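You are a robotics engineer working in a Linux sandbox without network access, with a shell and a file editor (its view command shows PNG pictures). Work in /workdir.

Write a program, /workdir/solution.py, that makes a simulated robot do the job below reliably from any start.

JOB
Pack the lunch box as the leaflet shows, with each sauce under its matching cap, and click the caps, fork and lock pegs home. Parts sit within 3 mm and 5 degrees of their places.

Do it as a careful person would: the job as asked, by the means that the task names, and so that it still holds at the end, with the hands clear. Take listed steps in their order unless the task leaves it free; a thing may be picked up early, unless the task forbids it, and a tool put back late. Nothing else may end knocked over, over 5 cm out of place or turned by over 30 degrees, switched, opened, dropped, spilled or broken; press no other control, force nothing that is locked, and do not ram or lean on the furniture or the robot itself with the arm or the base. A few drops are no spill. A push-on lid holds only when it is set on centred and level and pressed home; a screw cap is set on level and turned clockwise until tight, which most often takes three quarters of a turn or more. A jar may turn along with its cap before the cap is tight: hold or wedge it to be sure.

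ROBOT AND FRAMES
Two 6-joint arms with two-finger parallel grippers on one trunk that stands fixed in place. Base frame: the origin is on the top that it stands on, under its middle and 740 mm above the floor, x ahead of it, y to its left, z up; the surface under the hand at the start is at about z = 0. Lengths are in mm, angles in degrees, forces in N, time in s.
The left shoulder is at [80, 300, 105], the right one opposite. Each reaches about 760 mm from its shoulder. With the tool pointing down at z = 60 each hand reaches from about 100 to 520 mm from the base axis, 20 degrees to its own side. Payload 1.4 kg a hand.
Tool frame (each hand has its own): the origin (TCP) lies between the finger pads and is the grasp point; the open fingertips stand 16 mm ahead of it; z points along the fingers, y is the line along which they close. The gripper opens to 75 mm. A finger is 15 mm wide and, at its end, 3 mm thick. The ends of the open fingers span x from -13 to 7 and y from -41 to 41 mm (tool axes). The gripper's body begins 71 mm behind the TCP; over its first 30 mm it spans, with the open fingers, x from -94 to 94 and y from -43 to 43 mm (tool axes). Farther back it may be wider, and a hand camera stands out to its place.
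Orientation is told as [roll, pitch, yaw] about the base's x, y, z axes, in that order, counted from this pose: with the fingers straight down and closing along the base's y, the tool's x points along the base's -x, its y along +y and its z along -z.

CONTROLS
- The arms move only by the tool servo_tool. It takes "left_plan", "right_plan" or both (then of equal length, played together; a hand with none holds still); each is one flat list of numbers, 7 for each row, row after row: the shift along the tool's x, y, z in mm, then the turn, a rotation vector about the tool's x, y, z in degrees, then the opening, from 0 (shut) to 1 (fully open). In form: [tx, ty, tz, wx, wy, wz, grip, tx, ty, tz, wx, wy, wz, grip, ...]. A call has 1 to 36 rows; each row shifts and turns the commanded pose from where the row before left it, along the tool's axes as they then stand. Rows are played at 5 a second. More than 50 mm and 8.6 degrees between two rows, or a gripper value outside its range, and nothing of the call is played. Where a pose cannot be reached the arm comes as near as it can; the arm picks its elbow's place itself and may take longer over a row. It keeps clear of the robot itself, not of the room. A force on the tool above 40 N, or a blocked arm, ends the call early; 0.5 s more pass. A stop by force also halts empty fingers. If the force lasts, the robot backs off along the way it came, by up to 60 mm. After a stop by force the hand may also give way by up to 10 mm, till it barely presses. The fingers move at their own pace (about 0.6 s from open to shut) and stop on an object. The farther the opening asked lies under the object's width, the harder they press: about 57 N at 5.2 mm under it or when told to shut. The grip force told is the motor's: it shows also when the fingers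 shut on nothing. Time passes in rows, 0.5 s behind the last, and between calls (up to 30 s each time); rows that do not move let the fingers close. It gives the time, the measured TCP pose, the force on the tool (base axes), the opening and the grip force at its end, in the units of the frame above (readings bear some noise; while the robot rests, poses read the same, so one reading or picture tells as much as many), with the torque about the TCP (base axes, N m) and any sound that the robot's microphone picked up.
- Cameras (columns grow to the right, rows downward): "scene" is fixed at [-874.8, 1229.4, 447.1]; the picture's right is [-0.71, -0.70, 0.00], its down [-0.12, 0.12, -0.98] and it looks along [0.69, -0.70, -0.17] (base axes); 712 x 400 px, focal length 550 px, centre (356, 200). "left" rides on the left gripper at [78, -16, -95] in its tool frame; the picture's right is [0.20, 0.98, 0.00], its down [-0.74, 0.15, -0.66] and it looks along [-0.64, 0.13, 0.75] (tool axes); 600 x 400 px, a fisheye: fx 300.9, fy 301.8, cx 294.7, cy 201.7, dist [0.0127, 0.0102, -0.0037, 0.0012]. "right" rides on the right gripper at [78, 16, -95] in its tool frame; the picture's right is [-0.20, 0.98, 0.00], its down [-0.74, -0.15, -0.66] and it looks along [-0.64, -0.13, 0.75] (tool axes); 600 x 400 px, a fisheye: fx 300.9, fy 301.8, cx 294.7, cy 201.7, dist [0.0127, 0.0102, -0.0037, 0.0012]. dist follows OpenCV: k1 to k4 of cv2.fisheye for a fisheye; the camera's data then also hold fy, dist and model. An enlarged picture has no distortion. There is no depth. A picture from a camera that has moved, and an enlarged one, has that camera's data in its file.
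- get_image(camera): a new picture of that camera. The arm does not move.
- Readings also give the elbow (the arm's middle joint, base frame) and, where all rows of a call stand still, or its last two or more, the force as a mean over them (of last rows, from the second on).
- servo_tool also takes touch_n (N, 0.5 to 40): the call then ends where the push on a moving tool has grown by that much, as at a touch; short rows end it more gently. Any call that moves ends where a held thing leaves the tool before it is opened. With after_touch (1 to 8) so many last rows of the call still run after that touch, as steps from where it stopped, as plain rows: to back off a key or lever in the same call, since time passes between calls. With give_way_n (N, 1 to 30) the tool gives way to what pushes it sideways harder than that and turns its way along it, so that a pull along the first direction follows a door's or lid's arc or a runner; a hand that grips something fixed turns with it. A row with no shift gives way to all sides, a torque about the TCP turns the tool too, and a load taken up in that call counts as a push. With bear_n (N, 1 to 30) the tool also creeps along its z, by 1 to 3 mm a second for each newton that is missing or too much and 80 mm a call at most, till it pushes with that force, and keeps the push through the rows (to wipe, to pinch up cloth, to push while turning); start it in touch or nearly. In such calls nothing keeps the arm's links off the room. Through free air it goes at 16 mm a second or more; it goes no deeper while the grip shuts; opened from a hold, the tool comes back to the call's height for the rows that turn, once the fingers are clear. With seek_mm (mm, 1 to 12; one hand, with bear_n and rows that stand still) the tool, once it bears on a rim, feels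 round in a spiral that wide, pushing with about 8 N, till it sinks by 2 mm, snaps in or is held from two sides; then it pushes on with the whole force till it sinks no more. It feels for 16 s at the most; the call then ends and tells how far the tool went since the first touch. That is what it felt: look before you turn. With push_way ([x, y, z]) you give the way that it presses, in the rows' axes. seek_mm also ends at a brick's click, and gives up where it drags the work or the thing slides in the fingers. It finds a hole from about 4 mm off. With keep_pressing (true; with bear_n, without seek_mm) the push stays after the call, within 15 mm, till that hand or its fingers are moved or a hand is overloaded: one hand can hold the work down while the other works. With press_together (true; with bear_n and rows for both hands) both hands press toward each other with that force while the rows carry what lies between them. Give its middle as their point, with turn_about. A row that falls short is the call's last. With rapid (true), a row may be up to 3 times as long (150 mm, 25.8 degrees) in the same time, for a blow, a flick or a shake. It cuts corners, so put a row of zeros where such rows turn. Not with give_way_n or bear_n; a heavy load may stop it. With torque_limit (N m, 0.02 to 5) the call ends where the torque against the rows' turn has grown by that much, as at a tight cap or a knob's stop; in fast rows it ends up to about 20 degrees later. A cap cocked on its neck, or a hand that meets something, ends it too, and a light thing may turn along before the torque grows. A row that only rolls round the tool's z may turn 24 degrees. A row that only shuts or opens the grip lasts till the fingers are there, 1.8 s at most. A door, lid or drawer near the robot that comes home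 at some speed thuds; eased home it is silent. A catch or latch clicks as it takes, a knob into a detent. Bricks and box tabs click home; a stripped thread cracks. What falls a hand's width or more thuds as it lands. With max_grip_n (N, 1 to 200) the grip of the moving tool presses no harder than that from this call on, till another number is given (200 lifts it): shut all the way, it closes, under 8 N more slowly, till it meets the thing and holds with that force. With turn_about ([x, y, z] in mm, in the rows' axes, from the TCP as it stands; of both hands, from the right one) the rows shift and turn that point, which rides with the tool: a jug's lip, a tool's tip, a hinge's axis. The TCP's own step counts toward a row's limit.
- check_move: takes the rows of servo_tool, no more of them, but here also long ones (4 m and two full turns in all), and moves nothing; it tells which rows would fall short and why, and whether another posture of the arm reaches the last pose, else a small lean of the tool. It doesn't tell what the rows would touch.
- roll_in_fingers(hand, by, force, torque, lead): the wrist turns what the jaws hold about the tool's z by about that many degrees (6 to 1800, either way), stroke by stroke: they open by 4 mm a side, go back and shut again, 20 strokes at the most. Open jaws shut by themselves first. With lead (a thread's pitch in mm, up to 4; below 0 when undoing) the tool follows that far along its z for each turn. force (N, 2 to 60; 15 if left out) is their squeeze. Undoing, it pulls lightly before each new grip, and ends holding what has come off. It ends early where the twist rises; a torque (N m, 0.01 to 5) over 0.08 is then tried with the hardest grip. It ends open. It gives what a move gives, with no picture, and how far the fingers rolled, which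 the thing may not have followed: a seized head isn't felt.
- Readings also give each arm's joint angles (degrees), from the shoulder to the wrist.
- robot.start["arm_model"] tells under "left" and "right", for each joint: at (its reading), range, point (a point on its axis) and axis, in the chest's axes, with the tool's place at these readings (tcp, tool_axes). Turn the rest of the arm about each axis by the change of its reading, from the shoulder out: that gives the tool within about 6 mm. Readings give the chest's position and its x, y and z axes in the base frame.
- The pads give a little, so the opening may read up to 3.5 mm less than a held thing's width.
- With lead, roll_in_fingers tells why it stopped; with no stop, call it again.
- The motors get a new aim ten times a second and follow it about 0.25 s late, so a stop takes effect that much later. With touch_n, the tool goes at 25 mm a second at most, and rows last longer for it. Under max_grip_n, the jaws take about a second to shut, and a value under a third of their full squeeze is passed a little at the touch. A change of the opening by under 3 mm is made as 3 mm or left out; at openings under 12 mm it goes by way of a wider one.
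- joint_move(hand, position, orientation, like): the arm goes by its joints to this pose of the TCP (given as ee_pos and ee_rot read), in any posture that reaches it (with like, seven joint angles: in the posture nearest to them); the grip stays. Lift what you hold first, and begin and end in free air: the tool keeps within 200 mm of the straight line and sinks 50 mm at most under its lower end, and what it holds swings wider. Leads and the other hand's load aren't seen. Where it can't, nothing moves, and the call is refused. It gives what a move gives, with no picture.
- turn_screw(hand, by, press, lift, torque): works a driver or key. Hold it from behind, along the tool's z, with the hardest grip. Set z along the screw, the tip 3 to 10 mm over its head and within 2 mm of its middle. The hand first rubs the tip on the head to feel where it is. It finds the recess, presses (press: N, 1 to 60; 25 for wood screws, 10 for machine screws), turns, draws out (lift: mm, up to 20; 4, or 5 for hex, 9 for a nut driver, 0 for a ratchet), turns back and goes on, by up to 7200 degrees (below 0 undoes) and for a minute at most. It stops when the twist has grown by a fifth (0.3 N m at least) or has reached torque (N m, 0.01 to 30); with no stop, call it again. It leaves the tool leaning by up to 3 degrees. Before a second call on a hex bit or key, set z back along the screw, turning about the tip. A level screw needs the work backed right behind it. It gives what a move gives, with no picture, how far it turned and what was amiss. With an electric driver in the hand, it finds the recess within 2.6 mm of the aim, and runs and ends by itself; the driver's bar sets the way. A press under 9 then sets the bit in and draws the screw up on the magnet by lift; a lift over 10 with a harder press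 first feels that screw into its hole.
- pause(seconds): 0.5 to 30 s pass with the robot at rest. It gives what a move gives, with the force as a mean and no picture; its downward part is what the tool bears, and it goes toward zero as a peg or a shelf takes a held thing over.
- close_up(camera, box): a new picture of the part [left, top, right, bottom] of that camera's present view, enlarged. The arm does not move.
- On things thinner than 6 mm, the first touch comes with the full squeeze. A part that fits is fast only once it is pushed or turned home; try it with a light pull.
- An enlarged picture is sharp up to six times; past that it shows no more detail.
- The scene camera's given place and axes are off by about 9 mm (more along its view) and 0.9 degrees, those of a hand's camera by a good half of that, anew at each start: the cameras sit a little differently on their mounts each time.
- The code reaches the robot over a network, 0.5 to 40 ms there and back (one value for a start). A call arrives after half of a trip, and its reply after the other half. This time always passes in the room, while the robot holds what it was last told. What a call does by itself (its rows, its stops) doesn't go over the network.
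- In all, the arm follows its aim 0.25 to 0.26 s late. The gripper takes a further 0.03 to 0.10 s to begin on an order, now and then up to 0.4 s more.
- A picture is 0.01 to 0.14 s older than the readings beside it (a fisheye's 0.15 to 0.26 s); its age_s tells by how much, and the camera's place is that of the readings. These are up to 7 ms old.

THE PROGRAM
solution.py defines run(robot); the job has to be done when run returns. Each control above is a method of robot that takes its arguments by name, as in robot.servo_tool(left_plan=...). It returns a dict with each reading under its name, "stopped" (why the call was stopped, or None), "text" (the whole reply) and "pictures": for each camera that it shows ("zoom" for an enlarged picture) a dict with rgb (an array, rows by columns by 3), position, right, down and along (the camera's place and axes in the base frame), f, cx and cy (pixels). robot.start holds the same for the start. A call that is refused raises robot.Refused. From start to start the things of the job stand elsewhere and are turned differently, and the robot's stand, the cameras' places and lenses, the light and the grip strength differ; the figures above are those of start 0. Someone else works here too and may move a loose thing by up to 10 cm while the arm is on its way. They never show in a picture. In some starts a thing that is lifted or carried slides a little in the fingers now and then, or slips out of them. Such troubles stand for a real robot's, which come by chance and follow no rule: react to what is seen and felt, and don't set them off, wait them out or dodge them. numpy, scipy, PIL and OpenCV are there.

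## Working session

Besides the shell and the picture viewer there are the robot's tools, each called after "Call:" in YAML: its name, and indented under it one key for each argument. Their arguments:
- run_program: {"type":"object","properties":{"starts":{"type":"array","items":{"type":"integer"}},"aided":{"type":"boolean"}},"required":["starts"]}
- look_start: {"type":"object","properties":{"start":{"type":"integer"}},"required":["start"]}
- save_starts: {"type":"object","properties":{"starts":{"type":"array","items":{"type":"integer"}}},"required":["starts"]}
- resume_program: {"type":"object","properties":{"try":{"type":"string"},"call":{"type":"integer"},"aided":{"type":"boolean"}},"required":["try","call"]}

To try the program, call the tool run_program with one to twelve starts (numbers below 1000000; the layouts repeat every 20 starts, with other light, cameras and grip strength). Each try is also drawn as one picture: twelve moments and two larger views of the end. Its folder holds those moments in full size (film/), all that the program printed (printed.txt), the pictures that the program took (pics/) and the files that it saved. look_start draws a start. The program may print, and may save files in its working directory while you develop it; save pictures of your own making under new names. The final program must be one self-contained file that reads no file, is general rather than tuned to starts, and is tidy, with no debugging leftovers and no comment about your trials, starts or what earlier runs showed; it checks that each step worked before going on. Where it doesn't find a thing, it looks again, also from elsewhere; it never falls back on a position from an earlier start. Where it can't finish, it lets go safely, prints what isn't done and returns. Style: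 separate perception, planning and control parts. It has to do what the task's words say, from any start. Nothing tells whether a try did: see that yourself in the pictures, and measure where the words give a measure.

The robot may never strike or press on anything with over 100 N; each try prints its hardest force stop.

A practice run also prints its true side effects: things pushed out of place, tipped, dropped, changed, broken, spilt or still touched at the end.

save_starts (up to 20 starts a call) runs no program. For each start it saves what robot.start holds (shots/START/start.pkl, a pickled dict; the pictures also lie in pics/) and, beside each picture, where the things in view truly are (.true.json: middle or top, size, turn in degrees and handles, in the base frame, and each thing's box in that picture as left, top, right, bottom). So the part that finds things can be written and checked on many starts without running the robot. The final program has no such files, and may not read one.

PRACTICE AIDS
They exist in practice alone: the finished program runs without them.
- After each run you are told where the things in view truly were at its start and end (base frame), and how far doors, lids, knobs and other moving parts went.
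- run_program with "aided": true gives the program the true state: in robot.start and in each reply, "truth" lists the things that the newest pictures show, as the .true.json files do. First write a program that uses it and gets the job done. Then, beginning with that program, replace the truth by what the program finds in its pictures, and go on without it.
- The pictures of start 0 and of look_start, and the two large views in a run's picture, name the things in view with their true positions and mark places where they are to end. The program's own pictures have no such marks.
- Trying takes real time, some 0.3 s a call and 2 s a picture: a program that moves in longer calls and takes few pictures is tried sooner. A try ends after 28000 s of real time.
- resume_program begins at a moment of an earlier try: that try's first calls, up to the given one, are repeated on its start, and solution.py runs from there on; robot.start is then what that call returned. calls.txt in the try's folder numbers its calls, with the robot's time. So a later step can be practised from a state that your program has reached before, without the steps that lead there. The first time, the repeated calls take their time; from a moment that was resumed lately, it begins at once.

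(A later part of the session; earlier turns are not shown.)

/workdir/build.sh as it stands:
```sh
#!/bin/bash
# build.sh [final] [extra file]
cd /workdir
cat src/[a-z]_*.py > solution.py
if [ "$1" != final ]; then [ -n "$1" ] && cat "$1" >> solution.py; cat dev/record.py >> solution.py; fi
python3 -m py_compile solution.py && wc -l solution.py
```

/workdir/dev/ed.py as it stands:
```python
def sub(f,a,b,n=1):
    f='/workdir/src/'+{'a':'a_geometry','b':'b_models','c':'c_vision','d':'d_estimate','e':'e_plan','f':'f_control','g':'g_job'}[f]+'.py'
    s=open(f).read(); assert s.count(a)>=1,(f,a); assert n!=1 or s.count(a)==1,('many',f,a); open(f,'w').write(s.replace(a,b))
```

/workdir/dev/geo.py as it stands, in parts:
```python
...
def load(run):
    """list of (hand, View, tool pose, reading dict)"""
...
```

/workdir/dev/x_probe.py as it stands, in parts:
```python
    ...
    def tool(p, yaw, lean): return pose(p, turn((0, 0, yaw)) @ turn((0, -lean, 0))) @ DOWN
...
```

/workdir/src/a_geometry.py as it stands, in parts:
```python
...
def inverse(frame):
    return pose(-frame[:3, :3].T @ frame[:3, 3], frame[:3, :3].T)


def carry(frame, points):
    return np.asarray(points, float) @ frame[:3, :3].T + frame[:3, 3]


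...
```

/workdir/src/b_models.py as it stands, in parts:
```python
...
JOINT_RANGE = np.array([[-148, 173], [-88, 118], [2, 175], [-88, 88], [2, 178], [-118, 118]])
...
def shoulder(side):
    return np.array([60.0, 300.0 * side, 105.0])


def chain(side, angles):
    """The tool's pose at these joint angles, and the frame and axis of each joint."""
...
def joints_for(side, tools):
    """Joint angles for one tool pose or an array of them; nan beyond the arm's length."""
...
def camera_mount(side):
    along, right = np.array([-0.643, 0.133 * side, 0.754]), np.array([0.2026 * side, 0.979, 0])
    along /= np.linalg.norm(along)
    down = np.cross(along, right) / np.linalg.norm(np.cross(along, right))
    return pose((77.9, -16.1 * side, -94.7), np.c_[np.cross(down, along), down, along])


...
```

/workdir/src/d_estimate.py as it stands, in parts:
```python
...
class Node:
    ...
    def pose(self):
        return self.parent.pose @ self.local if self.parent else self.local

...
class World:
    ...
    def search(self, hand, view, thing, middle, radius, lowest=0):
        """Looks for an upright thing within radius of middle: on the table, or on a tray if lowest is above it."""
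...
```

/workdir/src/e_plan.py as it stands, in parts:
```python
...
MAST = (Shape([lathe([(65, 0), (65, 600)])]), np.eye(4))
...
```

Call:
run_program:
  starts: [0]
  aided: true

```text
start 0: the program ran to its end; ended at 0 s after 128 calls; force stops 0; side effects: none; picture: runs/015_start0/film.png
truly, at the start (base frame, mm): lunch box middle [342.0, 25.0, 33.0], turned 97.0 degrees; ice pack middle [410.0, 371.0, 12.0], turned -88.0 degrees; rolled lettuce wrap middle [340.0, 368.0, 20.0], turned -88.0 degrees; long divider middle [281.0, 354.0, 30.0], turned -88.0 degrees; short divider middle [285.0, 219.0, 30.0], turned -88.0 degrees; ketchup pot middle [226.0, 347.0, 26.0], turned -88.0 degrees; mustard pot middle [228.0, 277.0, 26.0], turned -88.0 degrees; mayo pot middle [223.0, 417.0, 26.0], turned -88.0 degrees; mini shaker middle [229.0, 207.0, 29.0], turned -88.0 degrees; lunch box lid middle [359.0, -229.0, 20.0], turned -92.0 degrees; red pot cap middle [294.0, -372.0, 10.0], turned -92.0 degrees; yellow pot cap middle [430.0, -376.0, 10.0], turned -92.0 degrees; white pot cap middle [362.0, -374.0, 10.0], turned -92.0 degrees; lunch fork middle [236.0, -216.0, 17.0], turned -92.0 degrees; lock peg middle [415.0, 224.0, 19.0], turned -88.0 degrees; lock peg middle [350.0, 221.0, 19.0], turned -88.0 degrees
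truly, at the end (base frame, mm): lunch box middle [342.0, 25.0, 33.0], turned 97.0 degrees; ice pack middle [410.0, 371.0, 12.0], turned -88.0 degrees; rolled lettuce wrap middle [340.0, 368.0, 20.0], turned -88.0 degrees; long divider middle [281.0, 354.0, 30.0], turned -88.0 degrees; short divider middle [285.0, 219.0, 30.0], turned -88.0 degrees; ketchup pot middle [226.0, 347.0, 26.0], turned -88.0 degrees; mustard pot middle [228.0, 277.0, 26.0], turned -88.0 degrees; mayo pot middle [223.0, 417.0, 26.0], turned -88.0 degrees; mini shaker middle [229.0, 207.0, 29.0], turned -88.0 degrees; lunch box lid middle [359.0, -229.0, 20.0], turned -92.0 degrees; red pot cap middle [294.0, -372.0, 10.0], turned -92.0 degrees; yellow pot cap middle [430.0, -376.0, 10.0], turned -92.0 degrees; white pot cap middle [362.0, -374.0, 10.0], turned -92.0 degrees; lunch fork middle [236.0, -216.0, 17.0], turned -92.0 degrees; lock peg middle [415.0, 224.0, 19.0], turned -88.0 degrees; lock peg middle [350.0, 221.0, 19.0], turned -88.0 degrees
('own', 0, 0, 45) left hand would fall short: row 2 (row 2: the arm would meet the robot's body; short by 115.0 mm and 0.0 degrees; no clear posture reaches the last pose from here)
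('own', 0, 0, 120) left hand would fall short: row 2 (row 2: the arm would meet the robot's body; short by 42.0 mm and 0.0 degrees; no clear posture reaches the last pose from here)
('own', 0, 12, 45) left hand would fall short: row 2 (row 2: the arm would meet the robot's body; short by 142.0 mm and 0.0 degrees; no clear posture reaches the last pose from here)
('mast', -150, 12, 50) left hand would fall short: row 1, 3 (row 1: joint 6 at its end (1 is at the shoulder); short by 6.0 mm and 9.0 degrees; no clear posture reaches the last pose from here; it does with the tool turned by [-25.0, -15.0, 6.0] degrees about the base axes)
('mast', -150, 0, 130) left hand would fall short: row 3 (row 3: the arm would meet the robot's body; short by 29.0 mm and 0.0 degrees; no clear posture reaches the last pose from here; it does with the tool turned by [-26.0, -15.0, 0.0] degrees about the base axes)
('mast', 30, 0, 50) left hand would fall short: row 3 (row 3: the arm would meet the robot's body; short by 38.0 mm and 0.0 degrees; no clear posture reaches the last pose from here; it does with the tool turned by [-14.0, 4.0, 0.0] degrees about the base axes)
```

```bash
cd /workdir/dev && cat > p1.py <<'EOF'
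from lib import *
import re
out=pickle.load(open('../runs/015_start0/probe.pkl','rb'))
for kind,yaw,lean,z,fs,t in out:
    m=re.search(r'row ([\d, ]+) \(row (\d): (.*?); short by ([\d.]+) mm and ([\d.]+)',t)
    if not m: print(kind,yaw,lean,z,fs[-1][1,3],'OK');continue
    T=fs[-1].copy();T[0,3]+=float(m[4]);q=joints_for(1,T)
    cam=carry(T,(78,-16,-95))
    print(kind,yaw,lean,z,T[:2,3],'rows',m[1],m[3][-12:],m[5],'q',q.round(0),'cam',cam.round(0),'r %.0f %.0f'%(np.hypot(*(cam[:2]-(60,300))),np.hypot(*cam[:2])))
EOF
python3 p1.py
```

```text
own 0 0 45 [215. 300.] rows 2 robot's body 0.0 q [ -0. -13. 135.  59.  90.  -0.] cam [137. 284. 140.] r 79 315
own 0 0 120 [142. 300.] rows 2 robot's body 0.0 q [ -0. -33. 129.  84.  90.  -0.] cam [ 64. 284. 215.] r 16 291
own 0 12 45 [242. 300.] rows 2 robot's body 0.0 q [ -0. -20. 138.  49.  90.  -0.] cam [146. 284. 122.] r 87 319
own 0 12 120 [160. 300.] rows 2 robot's body 0.0 q [ -0. -41. 131.  78.  90.  -0.] cam [ 64. 284. 197.] r 16 291
own 20 0 45 [163. 300.] rows 2 robot's body 0.0 q [ -6. -27. 143.  64.  90.  14.] cam [ 95. 258. 140.] r 55 275
own 20 0 120 [137. 300.] rows 2 robot's body 0.0 q [ -7. -35. 130.  85.  90.  13.] cam [ 69. 258. 215.] r 43 267
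own 20 12 45 [194. 300.] rows 2 robot's body 0.0 q [ -1. -33. 145.  56.  94.  18.] cam [109. 252. 122.] r 69 275
own 20 12 120 [133. 300.] rows 2 robot's body 0.0 q [ -2. -47. 132.  83.  94.  18.] cam [ 48. 252. 197.] r 49 257
own 40 0 45 [156. 300.] rows 2 robot's body 0.0 q [-12. -31. 145.  66.  90.  28.] cam [107. 238. 140.] r 78 260
own 40 0 120 [155. 300.] rows 2 robot's body 0.0 q [-12. -32. 128.  83.  90.  28.] cam [106. 238. 215.] r 77 260
own 40 12 45 [171. 300.] rows 2 robot's body 0.0 q [ -3. -39. 147.  62.  97.  37.] cam [108. 226. 122.] r 88 250
own 40 12 120 [150. 300.] rows 2 robot's body 0.0 q [ -3. -43. 131.  82.  97.  36.] cam [ 87. 226. 197.] r 79 242
own 60 0 45 [181. 300.] rows 2 robot's body 0.0 q [-15. -27. 143.  63.  90.  45.] cam [156. 224. 140.] r 122 273
own 60 0 120 [168. 300.] rows 2 robot's body 0.0 q [-16. -31. 128.  83.  90.  44.] cam [143. 224. 215.] r 112 266
own 60 12 45 [191. 300.] rows 2 robot's body 0.0 q [ -3. -33. 145.  61. 100.  56.] cam [157. 209. 122.] r 133 261
own 60 12 120 [165. 300.] rows 2 robot's body 0.0 q [ -4. -39. 130.  82. 100.  56.] cam [131. 209. 197.] r 115 246
own 80 0 45 [192. 300.] rows 2 robot's body 0.0 q [-17. -27. 143.  64.  90.  63.] cam [194. 220. 140.] r 156 294
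own 80 0 120 [170. 300.] rows 2 robot's body 0.0 q [-20. -33. 129.  84.  90.  60.] cam [172. 220. 215.] r 138 280
own 80 12 45 [194. 300.] rows 2 robot's body 0.0 q [ -4. -31. 144.  64. 102.  76.] cam [193. 203. 122.] r 165 280
own 80 12 120 [170. 300.] rows 2 robot's body 0.0 q [ -4. -37. 129.  85. 102.  75.] cam [169. 203. 197.] r 146 264
own 100 0 45 [196. 300.] rows 2 robot's body 0.0 q [-19. -30. 145.  65.  90.  81.] cam [225. 226. 140.] r 181 319
own 100 0 120 [172. 300.] rows 2 robot's body 0.0 q [-23. -36. 130.  86.  90.  77.] cam [201. 226. 215.] r 160 303
own 100 12 45 [194. 300.] rows 2 robot's body 0.0 q [ -4. -31. 144.  68. 102.  97.] cam [226. 208. 122.] r 190 308
own 100 12 120 [176. 300.] rows 2 he shoulder) 0.0 q [ -4. -35. 129.  88. 102.  96.] cam [208. 208. 197.] r 175 295
own -20 0 45 [216. 300.] rows 2 robot's body 0.0 q [  4. -14. 135.  59.  90. -16.] cam [137. 312. 140.] r 78 341
own -20 0 120 [143. 300.] rows 2 robot's body 0.0 q [  7. -33. 129.  84.  90. -13.] cam [ 64. 312. 215.] r 12 318
own -20 12 45 [239. 300.] rows 2 robot's body 0.0 q [  1. -20. 139.  50.  86. -19.] cam [143. 318. 122.] r 85 349
own -20 12 120 [155. 300.] rows 2 robot's body 0.0 q [  2. -42. 131.  79.  86. -18.] cam [ 59. 318. 197.] r 18 323
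own -40 0 45 [189. 300.] rows 2 robot's body 0.0 q [ 10. -22. 141.  61.  90. -30.] cam [119. 338. 140.] r 70 358
own -40 0 120 [156. 300.] rows 2 robot's body 0.0 q [ 12. -31. 128.  83.  90. -28.] cam [ 86. 338. 215.] r 46 349
own -40 12 45 [192. 300.] rows 2 robot's body 0.0 q [  2. -33. 145.  58.  83. -37.] cam [108. 349. 122.] r 69 366
own -40 12 120 [153. 300.] rows 2 robot's body 0.0 q [  3. -42. 131.  81.  83. -36.] cam [ 69. 349. 197.] r 50 356
own -60 0 45 [182. 300.] rows 2 robot's body 0.0 q [ 15. -26. 143.  63.  90. -45.] cam [129. 360. 140.] r 91 382
own -60 0 120 [166. 300.] rows 2 robot's body 0.0 q [ 17. -31. 128.  83.  90. -43.] cam [113. 360. 215.] r 80 377
own -60 12 45 [192. 300.] rows 2 robot's body 0.0 q [  3. -32. 145.  61.  80. -56.] cam [130. 375. 122.] r 103 397
own -60 12 120 [166. 300.] rows 2 robot's body 0.0 q [  4. -39. 130.  82.  80. -56.] cam [104. 375. 197.] r 87 389
own -80 0 45 [192. 300.] rows 2 robot's body 0.0 q [ 17. -27. 143.  64.  90. -63.] cam [163. 374. 140.] r 127 408
own -80 0 120 [167. 300.] rows 2 robot's body 0.0 q [ 21. -34. 129.  84.  90. -59.] cam [138. 374. 215.] r 107 399
own -80 12 45 [194. 300.] rows 2 robot's body 0.0 q [  4. -31. 144.  64.  78. -76.] cam [162. 392. 122.] r 137 424
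own -80 12 120 [170. 300.] rows 2 robot's body 0.0 q [  4. -37. 129.  85.  78. -75.] cam [138. 392. 197.] r 120 415
own -100 0 45 [196. 300.] rows 2 robot's body 0.0 q [ 19. -30. 145.  65.  90. -81.] cam [194. 380. 140.] r 156 426
own -100 0 120 [169. 300.] rows 2 robot's body 0.0 q [ 23. -37. 131.  86.  90. -77.] cam [167. 380. 215.] r 133 415
own -100 12 45 [196. 300.] rows 2 robot's body 0.0 q [  4. -30. 144.  68.  78. -97.] cam [197. 397. 122.] r 168 443
own -100 12 120 [177. 300.] rows 2 he shoulder) 0.0 q [  4. -35. 129.  88.  78. -96.] cam [178. 397. 197.] r 153 435
mast 0 0 50 [31. 90.] rows 3 robot's body 0.0 q [ 86. -11. 132.  59.  90.  86.] cam [-47.  74. 145.] r 250 88
mast 0 12 50 [33. 90.] rows 3 robot's body 0.0 q [ 95. -11. 131.  62. 102.  95.] cam [-63.  74. 127.] r 257 97
mast 0 0 130 90.0 OK
mast -30 0 50 [39. 90.] rows 3 robot's body 0.0 q [ 86.  -6. 128.  58.  90.  56.] cam [-37. 115. 145.] r 209 121
mast -30 12 50 [37. 90.] rows 3 robot's body 0.0 q [ 94. -12. 131.  55. 101.  64.] cam [-54. 124. 127.] r 210 135
mast -30 0 130 90.0 OK
mast -60 0 50 [53. 90.] rows 3 robot's body 0.0 q [ 87.  -2. 124.  58.  90.  27.] cam [  0. 150. 145.] r 162 150
mast -60 12 50 [49. 90.] rows 3 robot's body 0.0 q [ 92. -13. 132.  50.  96.  31.] cam [-13. 165. 127.] r 153 166
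mast -60 0 130 90.0 OK
mast -90 0 50 [86. 90.] rows 3 robot's body 0.0 q [ 84.  -1. 123.  58.  90.  -6.] cam [ 70. 168. 145.] r 132 182
mast -90 12 50 [71. 90.] rows 3 robot's body 0.0 q [ 87. -13. 132.  49.  89.  -3.] cam [ 55. 186. 127.] r 114 194
mast -90 0 130 [54. 90.] rows 3 robot's body 0.0 q [ 91.  -4. 107.  77.  90.   1.] cam [ 38. 168. 225.] r 134 172
mast -120 0 50 [69. 90.] rows 3 robot's body 0.0 q [ 93.  -2. 124.  58.  90. -27.] cam [ 94. 166. 145.] r 139 190
mast -120 12 50 90.0 OK
mast -120 0 130 [40. 90.] rows 3 robot's body 0.0 q [100.  -4. 108.  77.  90. -20.] cam [ 65. 166. 225.] r 135 178
mast -150 0 50 [81. 90.] rows 3 robot's body 0.0 q [ 94.  -6. 128.  58.  90. -56.] cam [141. 143. 145.] r 177 200
mast -150 12 50 [26. 90.] rows 1, 3 he shoulder) 9.0 q [101. -12. 131.  53.  81. -48.] cam [101. 152. 127.] r 154 182
mast -150 0 130 [49. 90.] rows 3 robot's body 0.0 q [102.  -8. 111.  77.  90. -48.] cam [109. 143. 225.] r 164 179
mast 30 0 50 [58. 90.] rows 3 robot's body 0.0 q [ 79. -16. 135.  60.  90. 109.] cam [ -2.  37. 145.] r 270 37
mast 30 12 50 [98. 90.] rows 3 robot's body 0.0 q [ 78. -10. 130.  64. 101. 108.] cam [ 23.  28. 127.] r 274 36
mast 30 0 130 [31. 90.] rows 3 he shoulder) 0.0 q [ 87. -18. 119.  80.  90. 117.] cam [-29.  37. 225.] r 277 47
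mast 0 0 50 [91. 40.] rows 3 robot's body 0.0 q [ 74.   2. 120.  58.  90.  74.] cam [ 13.  24. 145.] r 280 27
mast 0 12 50 [121.  40.] rows 3 robot's body 0.0 q [ 75.   1. 120.  56. 102.  75.] cam [ 25.  24. 127.] r 278 35
mast 0 0 130 [64. 40.] rows 3 robot's body 0.0 q [ 80.  -2. 105.  77.  90.  80.] cam [-14.  24. 225.] r 286 28
mast -30 0 50 [81. 40.] rows 3 robot's body 0.0 q [ 78.   6. 115.  58.  90.  48.] cam [  5.  65. 145.] r 241 65
mast -30 12 50 [80. 40.] rows 3 robot's body 0.0 q [ 84.  -1. 122.  52. 100.  53.] cam [-11.  74. 127.] r 237 75
mast -30 0 130 [39. 40.] rows 3 robot's body 0.0 q [ 87.   2. 101.  77.  90.  57.] cam [-37.  65. 225.] r 254 75
mast -60 0 50 [89. 40.] rows 3 robot's body 0.0 q [ 80.   9. 112.  59.  90.  20.] cam [ 36. 100. 145.] r 202 106
mast -60 12 50 [89. 40.] rows 3 robot's body 0.0 q [ 83.  -1. 122.  48.  95.  22.] cam [ 27. 115. 127.] r 188 118
mast -60 0 130 [42. 40.] rows 3 robot's body 0.0 q [89.  6. 98. 77. 90. 29.] cam [-11. 100. 225.] r 213 100
mast -90 0 50 [91. 40.] rows 3 robot's body 0.0 q [ 84.  10. 111.  59.  90.  -6.] cam [ 75. 118. 145.] r 183 140
mast -90 12 50 [90. 40.] rows 3 robot's body 0.0 q [ 84.  -1. 122.  47.  89.  -6.] cam [ 74. 136. 127.] r 165 155
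mast -90 0 130 [52. 40.] rows 3 robot's body 0.0 q [92.  7. 96. 77. 90.  2.] cam [ 36. 118. 225.] r 184 123
mast -120 0 50 [120.  40.] rows 3 robot's body 0.0 q [ 83.   9. 113.  59.  90. -37.] cam [145. 116. 145.] r 203 186
mast -120 12 50 [106.  40.] rows 3 robot's body 0.0 q [ 81.  -1. 121.  50.  83. -38.] cam [140. 131. 127.] r 187 192
mast -120 0 130 [89. 40.] rows 3 robot's body 0.0 q [ 89.   6.  98.  77.  90. -31.] cam [114. 116. 225.] r 192 162
mast -150 0 50 [104.  40.] rows 3 robot's body 0.0 q [ 89.   5. 117.  58.  90. -61.] cam [164.  93. 145.] r 232 188
mast -150 12 50 [26. 40.] rows 1, 3 he shoulder) 9.0 q [ 99.  -1. 122.  52.  81. -50.] cam [101. 102. 127.] r 202 144
mast -150 0 130 [76. 40.] rows 3 robot's body 0.0 q [ 94.   2. 101.  77.  90. -56.] cam [136.  93. 225.] r 220 164
mast 30 0 50 [72. 40.] rows 3 robot's body 0.0 q [ 78.  -4. 125.  58.  90. 108.] cam [ 12. -13. 145.] r 316 18
mast 30 12 50 [85. 40.] rows 3 robot's body 0.0 q [ 83.   1. 120.  64. 101. 113.] cam [ 10. -22. 127.] r 326 24
mast 30 0 130 [43. 40.] rows 3 robot's body 0.0 q [ 85.  -7. 110.  77.  90. 115.] cam [-17. -13. 225.] r 322 21
mast 0 0 50 [ 76. -10.] rows 3 robot's body 0.0 q [ 79.  12. 109.  59.  90.  79.] cam [ -2. -26. 145.] r 332 26
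mast 0 12 50 [108. -10.] rows 3 robot's body 0.0 q [ 80.  11. 109.  58. 102.  79.] cam [ 12. -26. 127.] r 330 29
mast 0 0 130 [ 47. -10.] rows 3 robot's body 0.0 q [84.  9. 94. 77. 90. 84.] cam [-31. -26. 225.] r 338 40
mast -30 0 50 [ 95. -10.] rows 3 robot's body 0.0 q [ 78.  17. 102.  61.  90.  48.] cam [ 19.  15. 145.] r 288 25
mast -30 12 50 [107. -10.] rows 3 robot's body 0.0 q [ 80.  10. 110.  52.  99.  50.] cam [ 16.  24. 127.] r 279 29
mast -30 0 130 [ 66. -10.] rows 3 robot's body 0.0 q [82. 14. 88. 78. 90. 52.] cam [-10.  15. 225.] r 293 18
mast -60 0 50 [ 89. -10.] rows 3 robot's body 0.0 q [82. 19. 99. 62. 90. 22.] cam [ 36.  50. 145.] r 252 61
mast -60 12 50 [ 89. -10.] rows 3 robot's body 0.0 q [ 84.   9. 111.  49.  95.  24.] cam [ 27.  65. 127.] r 237 71
mast -60 0 130 -10.0 OK
mast -90 0 50 [ 97. -10.] rows 3 robot's body 0.0 q [84. 20. 98. 62. 90. -6.] cam [ 81.  68. 145.] r 233 106
mast -90 12 50 [ 97. -10.] rows 3 robot's body 0.0 q [ 83.   9. 111.  48.  89.  -6.] cam [ 81.  86. 127.] r 215 118
mast -90 0 130 [ 55. -10.] rows 3 robot's body 0.0 q [91. 18. 82. 80. 90.  1.] cam [ 39.  68. 225.] r 233 78
mast -120 0 50 [100. -10.] rows 3 robot's body 0.0 q [ 87.  19. 100.  61.  90. -33.] cam [125.  66. 145.] r 243 141
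mast -120 12 50 [ 98. -10.] rows 3 robot's body 0.0 q [ 84.  10. 110.  50.  83. -35.] cam [132.  81. 127.] r 230 155
mast -120 0 130 [ 59. -10.] rows 3 robot's body 0.0 q [ 94.  17.  84.  79.  90. -26.] cam [ 84.  66. 225.] r 236 107
mast -150 0 50 [131. -10.] rows 3 robot's body 0.0 q [ 84.  16. 104.  60.  90. -66.] cam [191.  43. 145.] r 288 195
mast -150 12 50 [ 26. -10.] rows 1, 3 he shoulder) 9.0 q [ 97.  10. 110.  53.  81. -52.] cam [101.  52. 127.] r 252 114
mast -150 0 130 [102. -10.] rows 3 robot's body 0.0 q [ 89.  13.  89.  78.  90. -61.] cam [162.  43. 225.] r 276 167
mast 30 0 50 [ 76. -10.] rows 3 robot's body 0.0 q [ 79.   7. 114.  59.  90. 109.] cam [ 16. -63. 145.] r 365 65
mast 30 12 50 [ 75. -10.] rows 3 robot's body 0.0 q [ 86.  11. 108.  66. 101. 116.] cam [ -0. -72. 127.] r 377 72
mast 30 0 130 [ 32. -10.] rows 3 he shoulder) 0.0 q [ 88.   3. 100.  77.  90. 118.] cam [-28. -63. 225.] r 373 69
mast 0 0 50 [ 58. -60.] rows 3 robot's body 0.0 q [83. 22. 96. 62. 90. 83.] cam [-20. -76. 145.] r 384 79
mast 0 12 50 [ 58. -60.] rows 3 robot's body 0.0 q [ 89.  21.  96.  63. 102.  89.] cam [-38. -76. 127.] r 389 85
mast 0 0 130 [ 42. -60.] rows 2 he shoulder) 0.0 q [86. 20. 80. 80. 90. 86.] cam [-36. -76. 225.] r 388 84
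mast -30 0 50 [ 76. -60.] rows 3 robot's body 0.0 q [82. 27. 89. 65. 90. 52.] cam [  0. -35. 145.] r 340 35
mast -30 12 50 [118. -60.] rows 3 robot's body 0.0 q [80. 21. 96. 55. 99. 49.] cam [ 27. -26. 127.] r 328 37
mast -30 0 130 [ 62. -60.] rows 2, 3 he shoulder) 0.0 q [84. 25. 72. 82. 90. 54.] cam [-14. -35. 225.] r 343 37
mast -60 0 50 [ 73. -60.] rows 3 robot's body 0.0 q [85. 30. 84. 66. 90. 25.] cam [ 20.  -0. 145.] r 303 20
mast -60 12 50 [ 83. -60.] rows 3 robot's body 0.0 q [86. 20. 98. 52. 95. 25.] cam [ 21.  15. 127.] r 287 26
mast -60 0 130 [ 65. -60.] rows 2, 3 he shoulder) 0.0 q [86. 29. 66. 84. 90. 26.] cam [ 12.  -0. 225.] r 304 12
mast -90 0 50 [ 49. -60.] rows 3 robot's body 0.0 q [92. 31. 82. 67. 90.  2.] cam [ 33.  18. 145.] r 283 38
mast -90 12 50 -60.0 OK
mast -90 0 130 [ 60. -60.] rows 2, 3 he shoulder) 0.0 q [90. 31. 64. 85. 90. -0.] cam [ 44.  18. 225.] r 282 48
mast -120 0 50 [ 76. -60.] rows 3 robot's body 0.0 q [ 91.  29.  84.  66.  90. -29.] cam [101.  16. 145.] r 287 102
mast -120 12 50 [ 76. -60.] rows 3 robot's body 0.0 q [ 88.  20.  98.  53.  84. -31.] cam [110.  31. 127.] r 273 114
mast -120 0 130 [ 41. -60.] rows 2 he shoulder) 0.0 q [ 96.  30.  66.  84.  90. -24.] cam [ 66.  16. 225.] r 285 68
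mast -150 0 50 [ 79. -60.] rows 3 robot's body 0.0 q [ 93.  26.  90.  64.  90. -57.] cam [139.  -7. 145.] r 317 139
mast -150 12 50 [ 26. -60.] rows 1, 3 he shoulder) 9.0 q [ 96.  20.  97.  56.  80. -53.] cam [101.   2. 127.] r 301 101
mast -150 0 130 [ 29. -60.] rows 3 robot's body 0.0 q [100.  26.  71.  83.  90. -50.] cam [ 89.  -7. 225.] r 308 89
mast 30 0 50 [ 75. -60.] rows 3 robot's body 0.0 q [ 81.  17. 102.  61.  90. 111.] cam [  15. -113.  145.] r 415 114
mast 30 12 50 [ 75. -60.] rows 3 robot's body 0.0 q [ 86.  22.  95.  69. 101. 117.] cam [  -0. -122.  127.] r 426 122
mast 30 0 130 [ 34. -60.] rows 3 he shoulder) 0.0 q [ 88.  15.  87.  78.  90. 118.] cam [ -26. -113.  225.] r 422 116
```

```bash
cd /workdir && OMP_NUM_THREADS=1 python3 dev/v.py 014 | cut -c1-120 | tail -28
```

```text
44 059_left.png lunch box:0.99
55 072_left.png lunch box:0.97
58 076_left.png ice pack:0.94
60 078_left.png ice pack:0.99
68 088_left.png ice pack:1.00 lunch box:0.99
79 100_left.png ice pack:0.88 lunch box:1.00
81 102_left.png ice pack:0.92 lunch box:1.00
88 110_left.png ice pack:0.90 lunch box:1.00
95 117_left.png lunch box:0.99 ice pack:0.74
98 121_left.png wrap:0.87
100 123_left.png wrap:0.81
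107 131_left.png wrap:0.39 wrap:0.51 lunch box:0.98
117 141_left.png wrap:0.48 wrap:0.47 lunch box:1.00
123 148_left.png wrap:0.41 wrap:0.40 lunch box:0.99
129 154_left.png lunch box:0.99 wrap:0.82
132 158_left.png long divider:0.82
134 160_left.png long divider:0.84
144 171_left.png long divider:0.76 lunch box:0.98
148 176_left.png long divider:0.71 long divider:0.71 lunch box:0.99
161 189_left.png lunch box:1.00 long divider:0.97
163 192_left.png short divider:0.82
165 194_left.png short divider:0.72
172 202_left.png short divider:0.54 short divider:0.56 lunch box:0.99
178 208_left.png short divider:0.59 short divider:0.61 lunch box:0.99
185 215_left.png short divider:0.58 short divider:0.59 lunch box:0.99
198 229_left.png lunch box:0.99 short divider:0.96
201 232_left.png ketchup pot:0.98
203 235_left.png ketchup pot:0.93
```

```bash
cd /workdir && OMP_NUM_THREADS=1 python3 dev/v.py 014 88 95 107 117 129 144 161 172 198
```

```text
(no output)
```

View /workdir/pics/m.png

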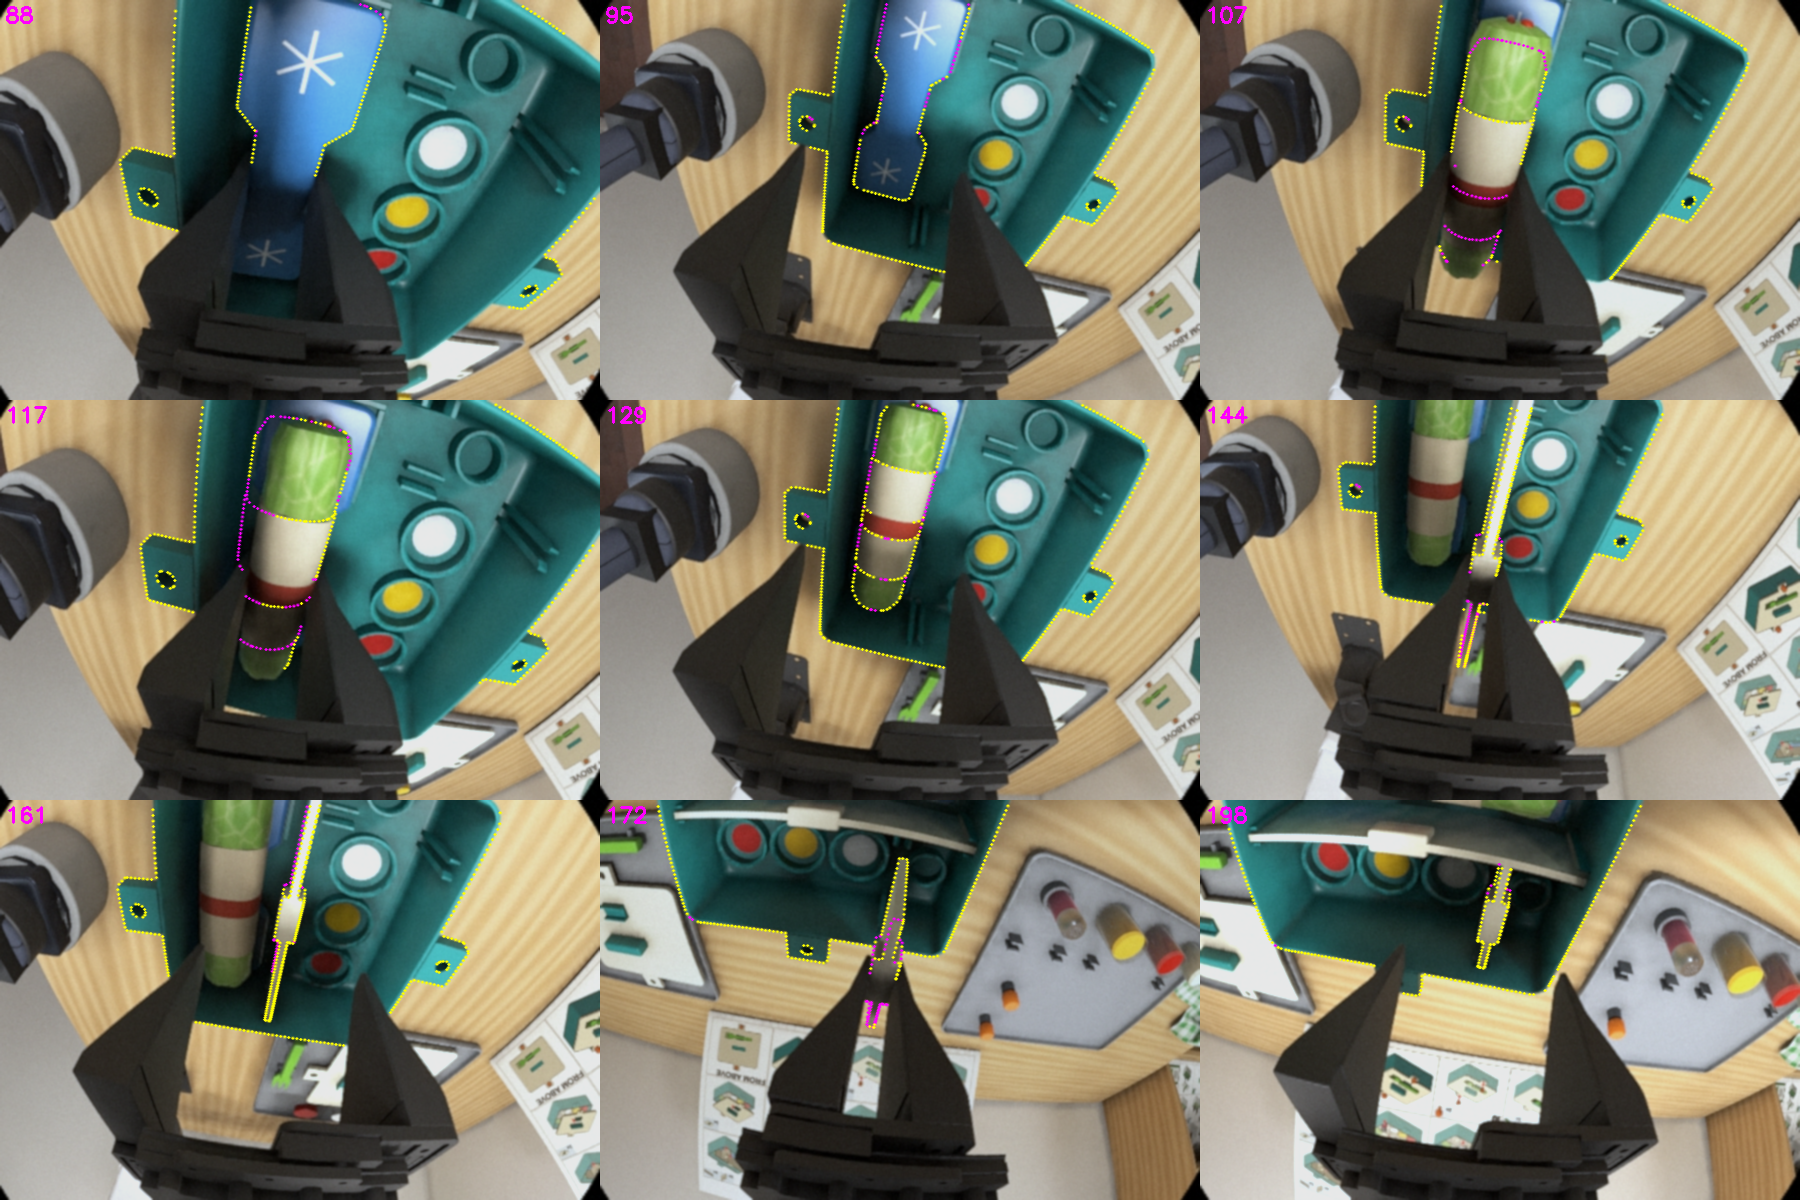

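```bash
cd /workdir/dev && python3 - <<'EOF'
from ed import sub
sub('d','''    def angles_for(self, tools):
        """The readings at which the tool truly has these poses."""
        root = self.joints.parent.pose @ self.joints.stand
        return joints_for(self.side, inverse(root) @ tools @ inverse(self.flange.local @ self.tool.local)) - self.joints.offsets

    def tool_at(self, angles):
        root = self.joints.parent.pose @ self.joints.stand
        return root @ chain(self.side, angles + self.joints.offsets)[0] @ self.flange.local @ self.tool.local
''','''    @property
    def root(self):
        """The base frame, as this arm's foot has it."""
        return self.joints.parent.pose @ self.joints.stand

    def angles_for(self, tools):
        """The readings at which the tool truly has these poses."""
        flanges = inverse(self.root) @ tools @ inverse(self.flange.local @ self.tool.local)
        return joints_for(self.side, flanges) - self.joints.offsets

    def tool_at(self, angles):
        return self.root @ chain(self.side, angles + self.joints.offsets)[0] @ self.flange.local @ self.tool.local
''')
sub('e','''def reach_margin(hand, tools):
    """By how many degrees the joints stay inside their ranges at each tool pose."""
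    angles = hand.angles_for(tools)
    margins = np.minimum(angles - JOINT_RANGE[:, 0], JOINT_RANGE[:, 1] - angles)
    margins[..., 2] = np.minimum(margins[..., 2], angles[..., 2] - 25)
    return np.nan_to_num(margins.min(-1), nan=-90)
''','''def body_margin(hand, tools):
    """How far the fingers and the camera stay from the robot's mast and the arm's own foot."""
    points = np.c_[(0, 0, 10, 1), (-80, 0, -50, 1), camera_mount(hand.side)[:, 3]]
    tip, heel, camera = np.moveaxis((inverse(hand.root) @ tools @ points)[..., :3, :], -1, 0)
    foot = shoulder(hand.side)
    gaps = [(tip[..., :2], 106), (heel[..., :2], 92), (camera[..., :2], 48), (tip[..., :2] - foot[:2], 140), (camera - foot, 95)]
    return np.min([np.linalg.norm(gap, axis=-1) - least for gap, least in gaps], axis=0)


def reach_margin(hand, tools):
    """By about how many degrees the joints stay inside their ranges, and the arm off the robot, at each tool pose."""
    angles = hand.angles_for(tools)
    margins = np.minimum(angles - JOINT_RANGE[:, 0], JOINT_RANGE[:, 1] - angles)
    margins[..., 2] = np.minimum(margins[..., 2], angles[..., 2] - 25)
    return np.minimum(np.nan_to_num(margins.min(-1), nan=-90), 0.5 * body_margin(hand, tools))
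''')
sub('e','obstacles + [MAST]','obstacles',2)
EOF
cd .. && echo "RESUME='/workdir/runs/014_start0/ck4.pkl'" > dev/r.py && ./build.sh dev/r.py; ls runs/014_start0; python3 - <<'EOF'
import json,glob,numpy as np
for f in sorted(glob.glob('/workdir/shots/*/start.pkl'))[:1]: print(f)
import os
print(os.listdir('/workdir/shots')[:30]); print(os.listdir('/workdir/shots/1/pics'))
EOF
```

```text
1647 solution.py
calls.txt
ck0.pkl
ck1.pkl
ck2.pkl
ck3.pkl
ck4.pkl
film
film.png
log.pkl
pics
printed.txt
solution.py
/workdir/shots/0/start.pkl
['3', '8', '5', '17', '9', '2', '11', '13', '6', '14', '19', '7', '0', '10', '18', '15', '12', '16', '4', '1']
['000_scene.png', '000_left.json', '000_left.png', '000_scene.json', '000_scene.true.json', '000_right.true.json', '000_right.png', '000_left.true.json', '000_right.json']
```

Call:
resume_program:
  try: "014_start0"
  call: 198
  aided: true

```text
start 0: the program ran to its end; ended at 438 s after 54 calls; force stops 0; side effects: none; picture: runs/016_start0/film.png
truly, at the start (base frame, mm): lunch box middle [342.0, 25.0, 33.0], turned 97.0 degrees; ice pack middle [410.0, 371.0, 12.0], turned -88.0 degrees; rolled lettuce wrap middle [340.0, 368.0, 20.0], turned -88.0 degrees; long divider middle [281.0, 354.0, 30.0], turned -88.0 degrees; short divider middle [285.0, 219.0, 30.0], turned -88.0 degrees; ketchup pot middle [226.0, 347.0, 26.0], turned -88.0 degrees; mustard pot middle [228.0, 277.0, 26.0], turned -88.0 degrees; mayo pot middle [223.0, 417.0, 26.0], turned -88.0 degrees; mini shaker middle [229.0, 207.0, 29.0], turned -88.0 degrees; lunch box lid middle [359.0, -229.0, 20.0], turned -92.0 degrees; red pot cap middle [294.0, -372.0, 10.0], turned -92.0 degrees; yellow pot cap middle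 [430.0, -376.0, 10.0], turned -92.0 degrees; white pot cap middle [362.0, -374.0, 10.0], turned -92.0 degrees; lunch fork middle [236.0, -216.0, 17.0], turned -92.0 degrees; lock peg middle [415.0, 224.0, 19.0], turned -88.0 degrees; lock peg middle [350.0, 221.0, 19.0], turned -88.0 degrees
truly, at the end (base frame, mm): lunch box middle [201.0, 19.0, 33.0], turned 90.0 degrees; ice pack middle [159.0, 20.0, 12.0], turned -90.0 degrees; rolled lettuce wrap middle [159.0, 18.0, 36.0], turned -90.0 degrees; long divider middle [196.0, 19.0, 30.0], turned 90.0 degrees; short divider middle [234.0, 73.0, 30.0], turned 0.0 degrees; ketchup pot middle [237.0, -48.0, 26.0], turned 124.0 degrees; mustard pot middle [228.0, 277.0, 26.0], turned -86.0 degrees; mayo pot middle [223.0, 417.0, 26.0], turned -88.0 degrees; mini shaker middle [229.0, 207.0, 29.0], turned -88.0 degrees; lunch box lid middle [359.0, -229.0, 20.0], turned -92.0 degrees; red pot cap middle [294.0, -372.0, 10.0], turned -92.0 degrees; yellow pot cap middle [430.0, -376.0, 10.0], turned -92.0 degrees; white pot cap middle [362.0, -374.0, 10.0], turned -92.0 degrees; lunch fork middle [236.0, -216.0, 17.0], turned -92.0 degrees; lock peg middle [415.0, 224.0, 19.0], turned -88.0 degrees; lock peg middle [350.0, 221.0, 19.0], turned -88.0 degrees
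[4 @call 0 cpu 0] ketchup pot: merit 0.98 yaw 59 lean 15 miss [ 0.6  0.4  0.5 -0.2  0.5  0.5] width 34.7 14.0
   see 0.95/72 0.95/321 chg [-0.7 -1.5 -1.9 -3.1  0.9  0. ] off [-1.9 -0.1 71.3 -3.   0.8  0.3] sd [0.5 0.7 0.6 0.4 0.4 0.7]
   see 0.98/74 0.99/360 chg [ 0.5  0.4 -0.5 -0.2 -0.2 -0. ] off [ 0.9  0.1 14.1 -0.2 -0.  -0. ] sd [0.4 0.7 0.5 0.4 0.3 0.7]
   see 1.00/76 0.98/352 chg [ 0.1  0.2 -0.1 -0.1  0.  -0.1] off [-0.8  1.6 15.2  0.2  0.1 -0.3] sd [0.4 0.6 0.4 0.4 0.3 0.7]
   see 1.00/76 1.00/357 chg [ 0.   0.2 -0.1 -0.  -0.  -0.1] off [ 0.7 -0.5 14.  -0.1 -0.1 -0.1] sd [0.4 0.6 0.4 0.4 0.3 0.8]
   down [ 0.6  0.2  1.6  0.1  0.1 -0. ] [0.8, -0.5, 5.1]
   set 1.00/89 [-0.1 -0.8 -0.3 -5.6  2.5 -0. ]
[5 @call 45 cpu 2] mustard pot: merit 1.36 yaw 60 lean 12 miss [ 0.5  0.1 -0.  -0.1  0.3  0.2] width 34.7 14.9
 _run)(Recorder(robot))
         ~~~~~~~~~~~~~~~~~~~~~~~~~~~~~^^^^^^^^^^^^^^^^^
  File "solution.py", line 1641, in _resume
    packer.work()
    ~~~~~~~~~~~^^
  File "solution.py", line 1572, in work
    self.carry_out(step)
    ~~~~~~~~~~~~~~^^^^^^
  File "solution.py", line 1634, in carry_out
    return _carry_out(self, step)
  File "solution.py", line 1578, in carry_out
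    self.pick(arm, step)
    ~~~~~~~~~^^^^^^^^^^^
  File "solution.py", line 1472, in pick
    self.check_hold(arm, step)
    ~~~~~~~~~~~~~~~^^^^^^^^^^^
  File "solution.py", line 1453, in check_hold
    raise Trouble(f"the {step.part.name} is not in the fingers")
<run_path>.Trouble: the mustard pot is not in the fingers
```

```bash
cd /workdir && OMP_NUM_THREADS=1 python3 dev/v.py 016 | cut -c1-120 | tail -12; python3 - <<'EOF'
import pickle,numpy as np
L,N=pickle.load(open('/workdir/runs/016_start0/log.pkl','rb'))
for i,(n,k,r) in enumerate(L):
    if i>50 and n=='servo_tool': print(i,r['text'].replace('\n',' | ')[:330]);print([l for l in r['text'].split('\n') if not l.startswith(('left_','right_','time_s','chest','left joints','right joints'))],r['stopped'],[t for t in r['truth'] if 'mustard' in t['name']])
EOF
```

```text
False
2 230_left.png ketchup pot:0.81
4 232_left.png ketchup pot:0.55 ketchup pot:0.70
12 234_left.png ketchup pot:0.95 lunch box:0.95
23 243_left.png ketchup pot:0.98 lunch box:0.99
30 255_left.png ketchup pot:1.00 lunch box:0.98
37 262_left.png ketchup pot:1.00 lunch box:1.00
45 270_left.png lunch box:0.97 ketchup pot:1.00
48 278_left.png mustard pot:0.88
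50 282_left.png mustard pot:0.83
51 time_s: 431.8 | left_ee_pos: [229.7, 278.0, 55.2] | left_ee_rot: [0.1, -13.7, 62.5] | left_force: [0.9, 0.8, 1.2] | left_wrist_torque: [-0.02, -0.01, 0.0] | left_width: 49.6 | left_finger_force: 0.1 | left_joint angles: [6.4, -22.6, 0.0, 137.3, 60.4, 102.8, 68.4] | left_elbow: [-21.0, 309.0, 349.0] | right_ee_pos: [244.2, -312.8
[] None [{'name': 'mustard pot', 'centre': [228.0, 277.0, 26.0], 'size': [36.0, 36.0, 44.0], 'yaw': -88.0, 'tilt': 0, 'foot_top_z': [4.0, 48.0]}]
52 time_s: 432.9 | left_ee_pos: [230.4, 278.0, 50.1] | left_ee_rot: [0.0, -13.7, 62.6] | left_force: [-0.3, 0.8, 0.6] | left_wrist_torque: [0.02, 0.03, 0.01] | left_width: 49.6 | left_finger_force: 0.0 | left_joint angles: [6.4, -22.3, 0.0, 138.3, 59.0, 102.8, 68.4] | left_elbow: [-19.1, 308.9, 348.9] | right_ee_pos: [244.2, -312.8
[] None [{'name': 'mustard pot', 'centre': [228.0, 277.0, 26.0], 'size': [36.0, 36.0, 44.0], 'yaw': -88.0, 'tilt': 0, 'foot_top_z': [4.0, 48.0]}]
53 time_s: 435.0 | left_ee_pos: [229.9, 278.6, 48.9] | left_ee_rot: [0.2, -14.1, 62.9] | left_force: [-0.1, -0.5, 0.3] | left_mean force: [0.3, -0.08, 0.45] | left_wrist_torque: [0.04, 0.01, -0.01] | left_width: 34.7 | left_finger_force: 14.9 | left_joint angles: [6.6, -22.3, 0.0, 138.6, 58.8, 103.2, 69.0] | left_elbow: [-19.1, 308
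[] None [{'name': 'mustard pot', 'centre': [228.0, 277.0, 26.0], 'size': [36.0, 36.0, 44.0], 'yaw': -88.0, 'tilt': 0, 'foot_top_z': [4.0, 48.0]}]
54 time_s: 438.0 | left_ee_pos: [230.4, 278.7, 76.6] | left_ee_rot: [-0.6, -14.5, 63.0] | left_force: [-0.1, 0.2, 1.5] | left_wrist_torque: [0.0, 0.03, -0.01] | left_width: 0.8 | left_finger_force: 0.1 | left_joint angles: [6.6, -24.2, 0.0, 133.3, 65.1, 103.3, 68.8] | left_elbow: [-28.0, 310.0, 346.0] | right_ee_pos: [244.3, -312.7
['stopped in row 6 (left hand): the held thing left the tool; the commanded pose is now the measured one'] stopped in row 6 (left hand): the held thing left the tool; the commanded pose is now the measured one [{'name': 'mustard pot', 'centre': [228.0, 277.0, 26.0], 'size': [36.0, 36.0, 44.0], 'yaw': -86.0, 'tilt': 0, 'foot_top_z': [4.0, 48.0]}]
```

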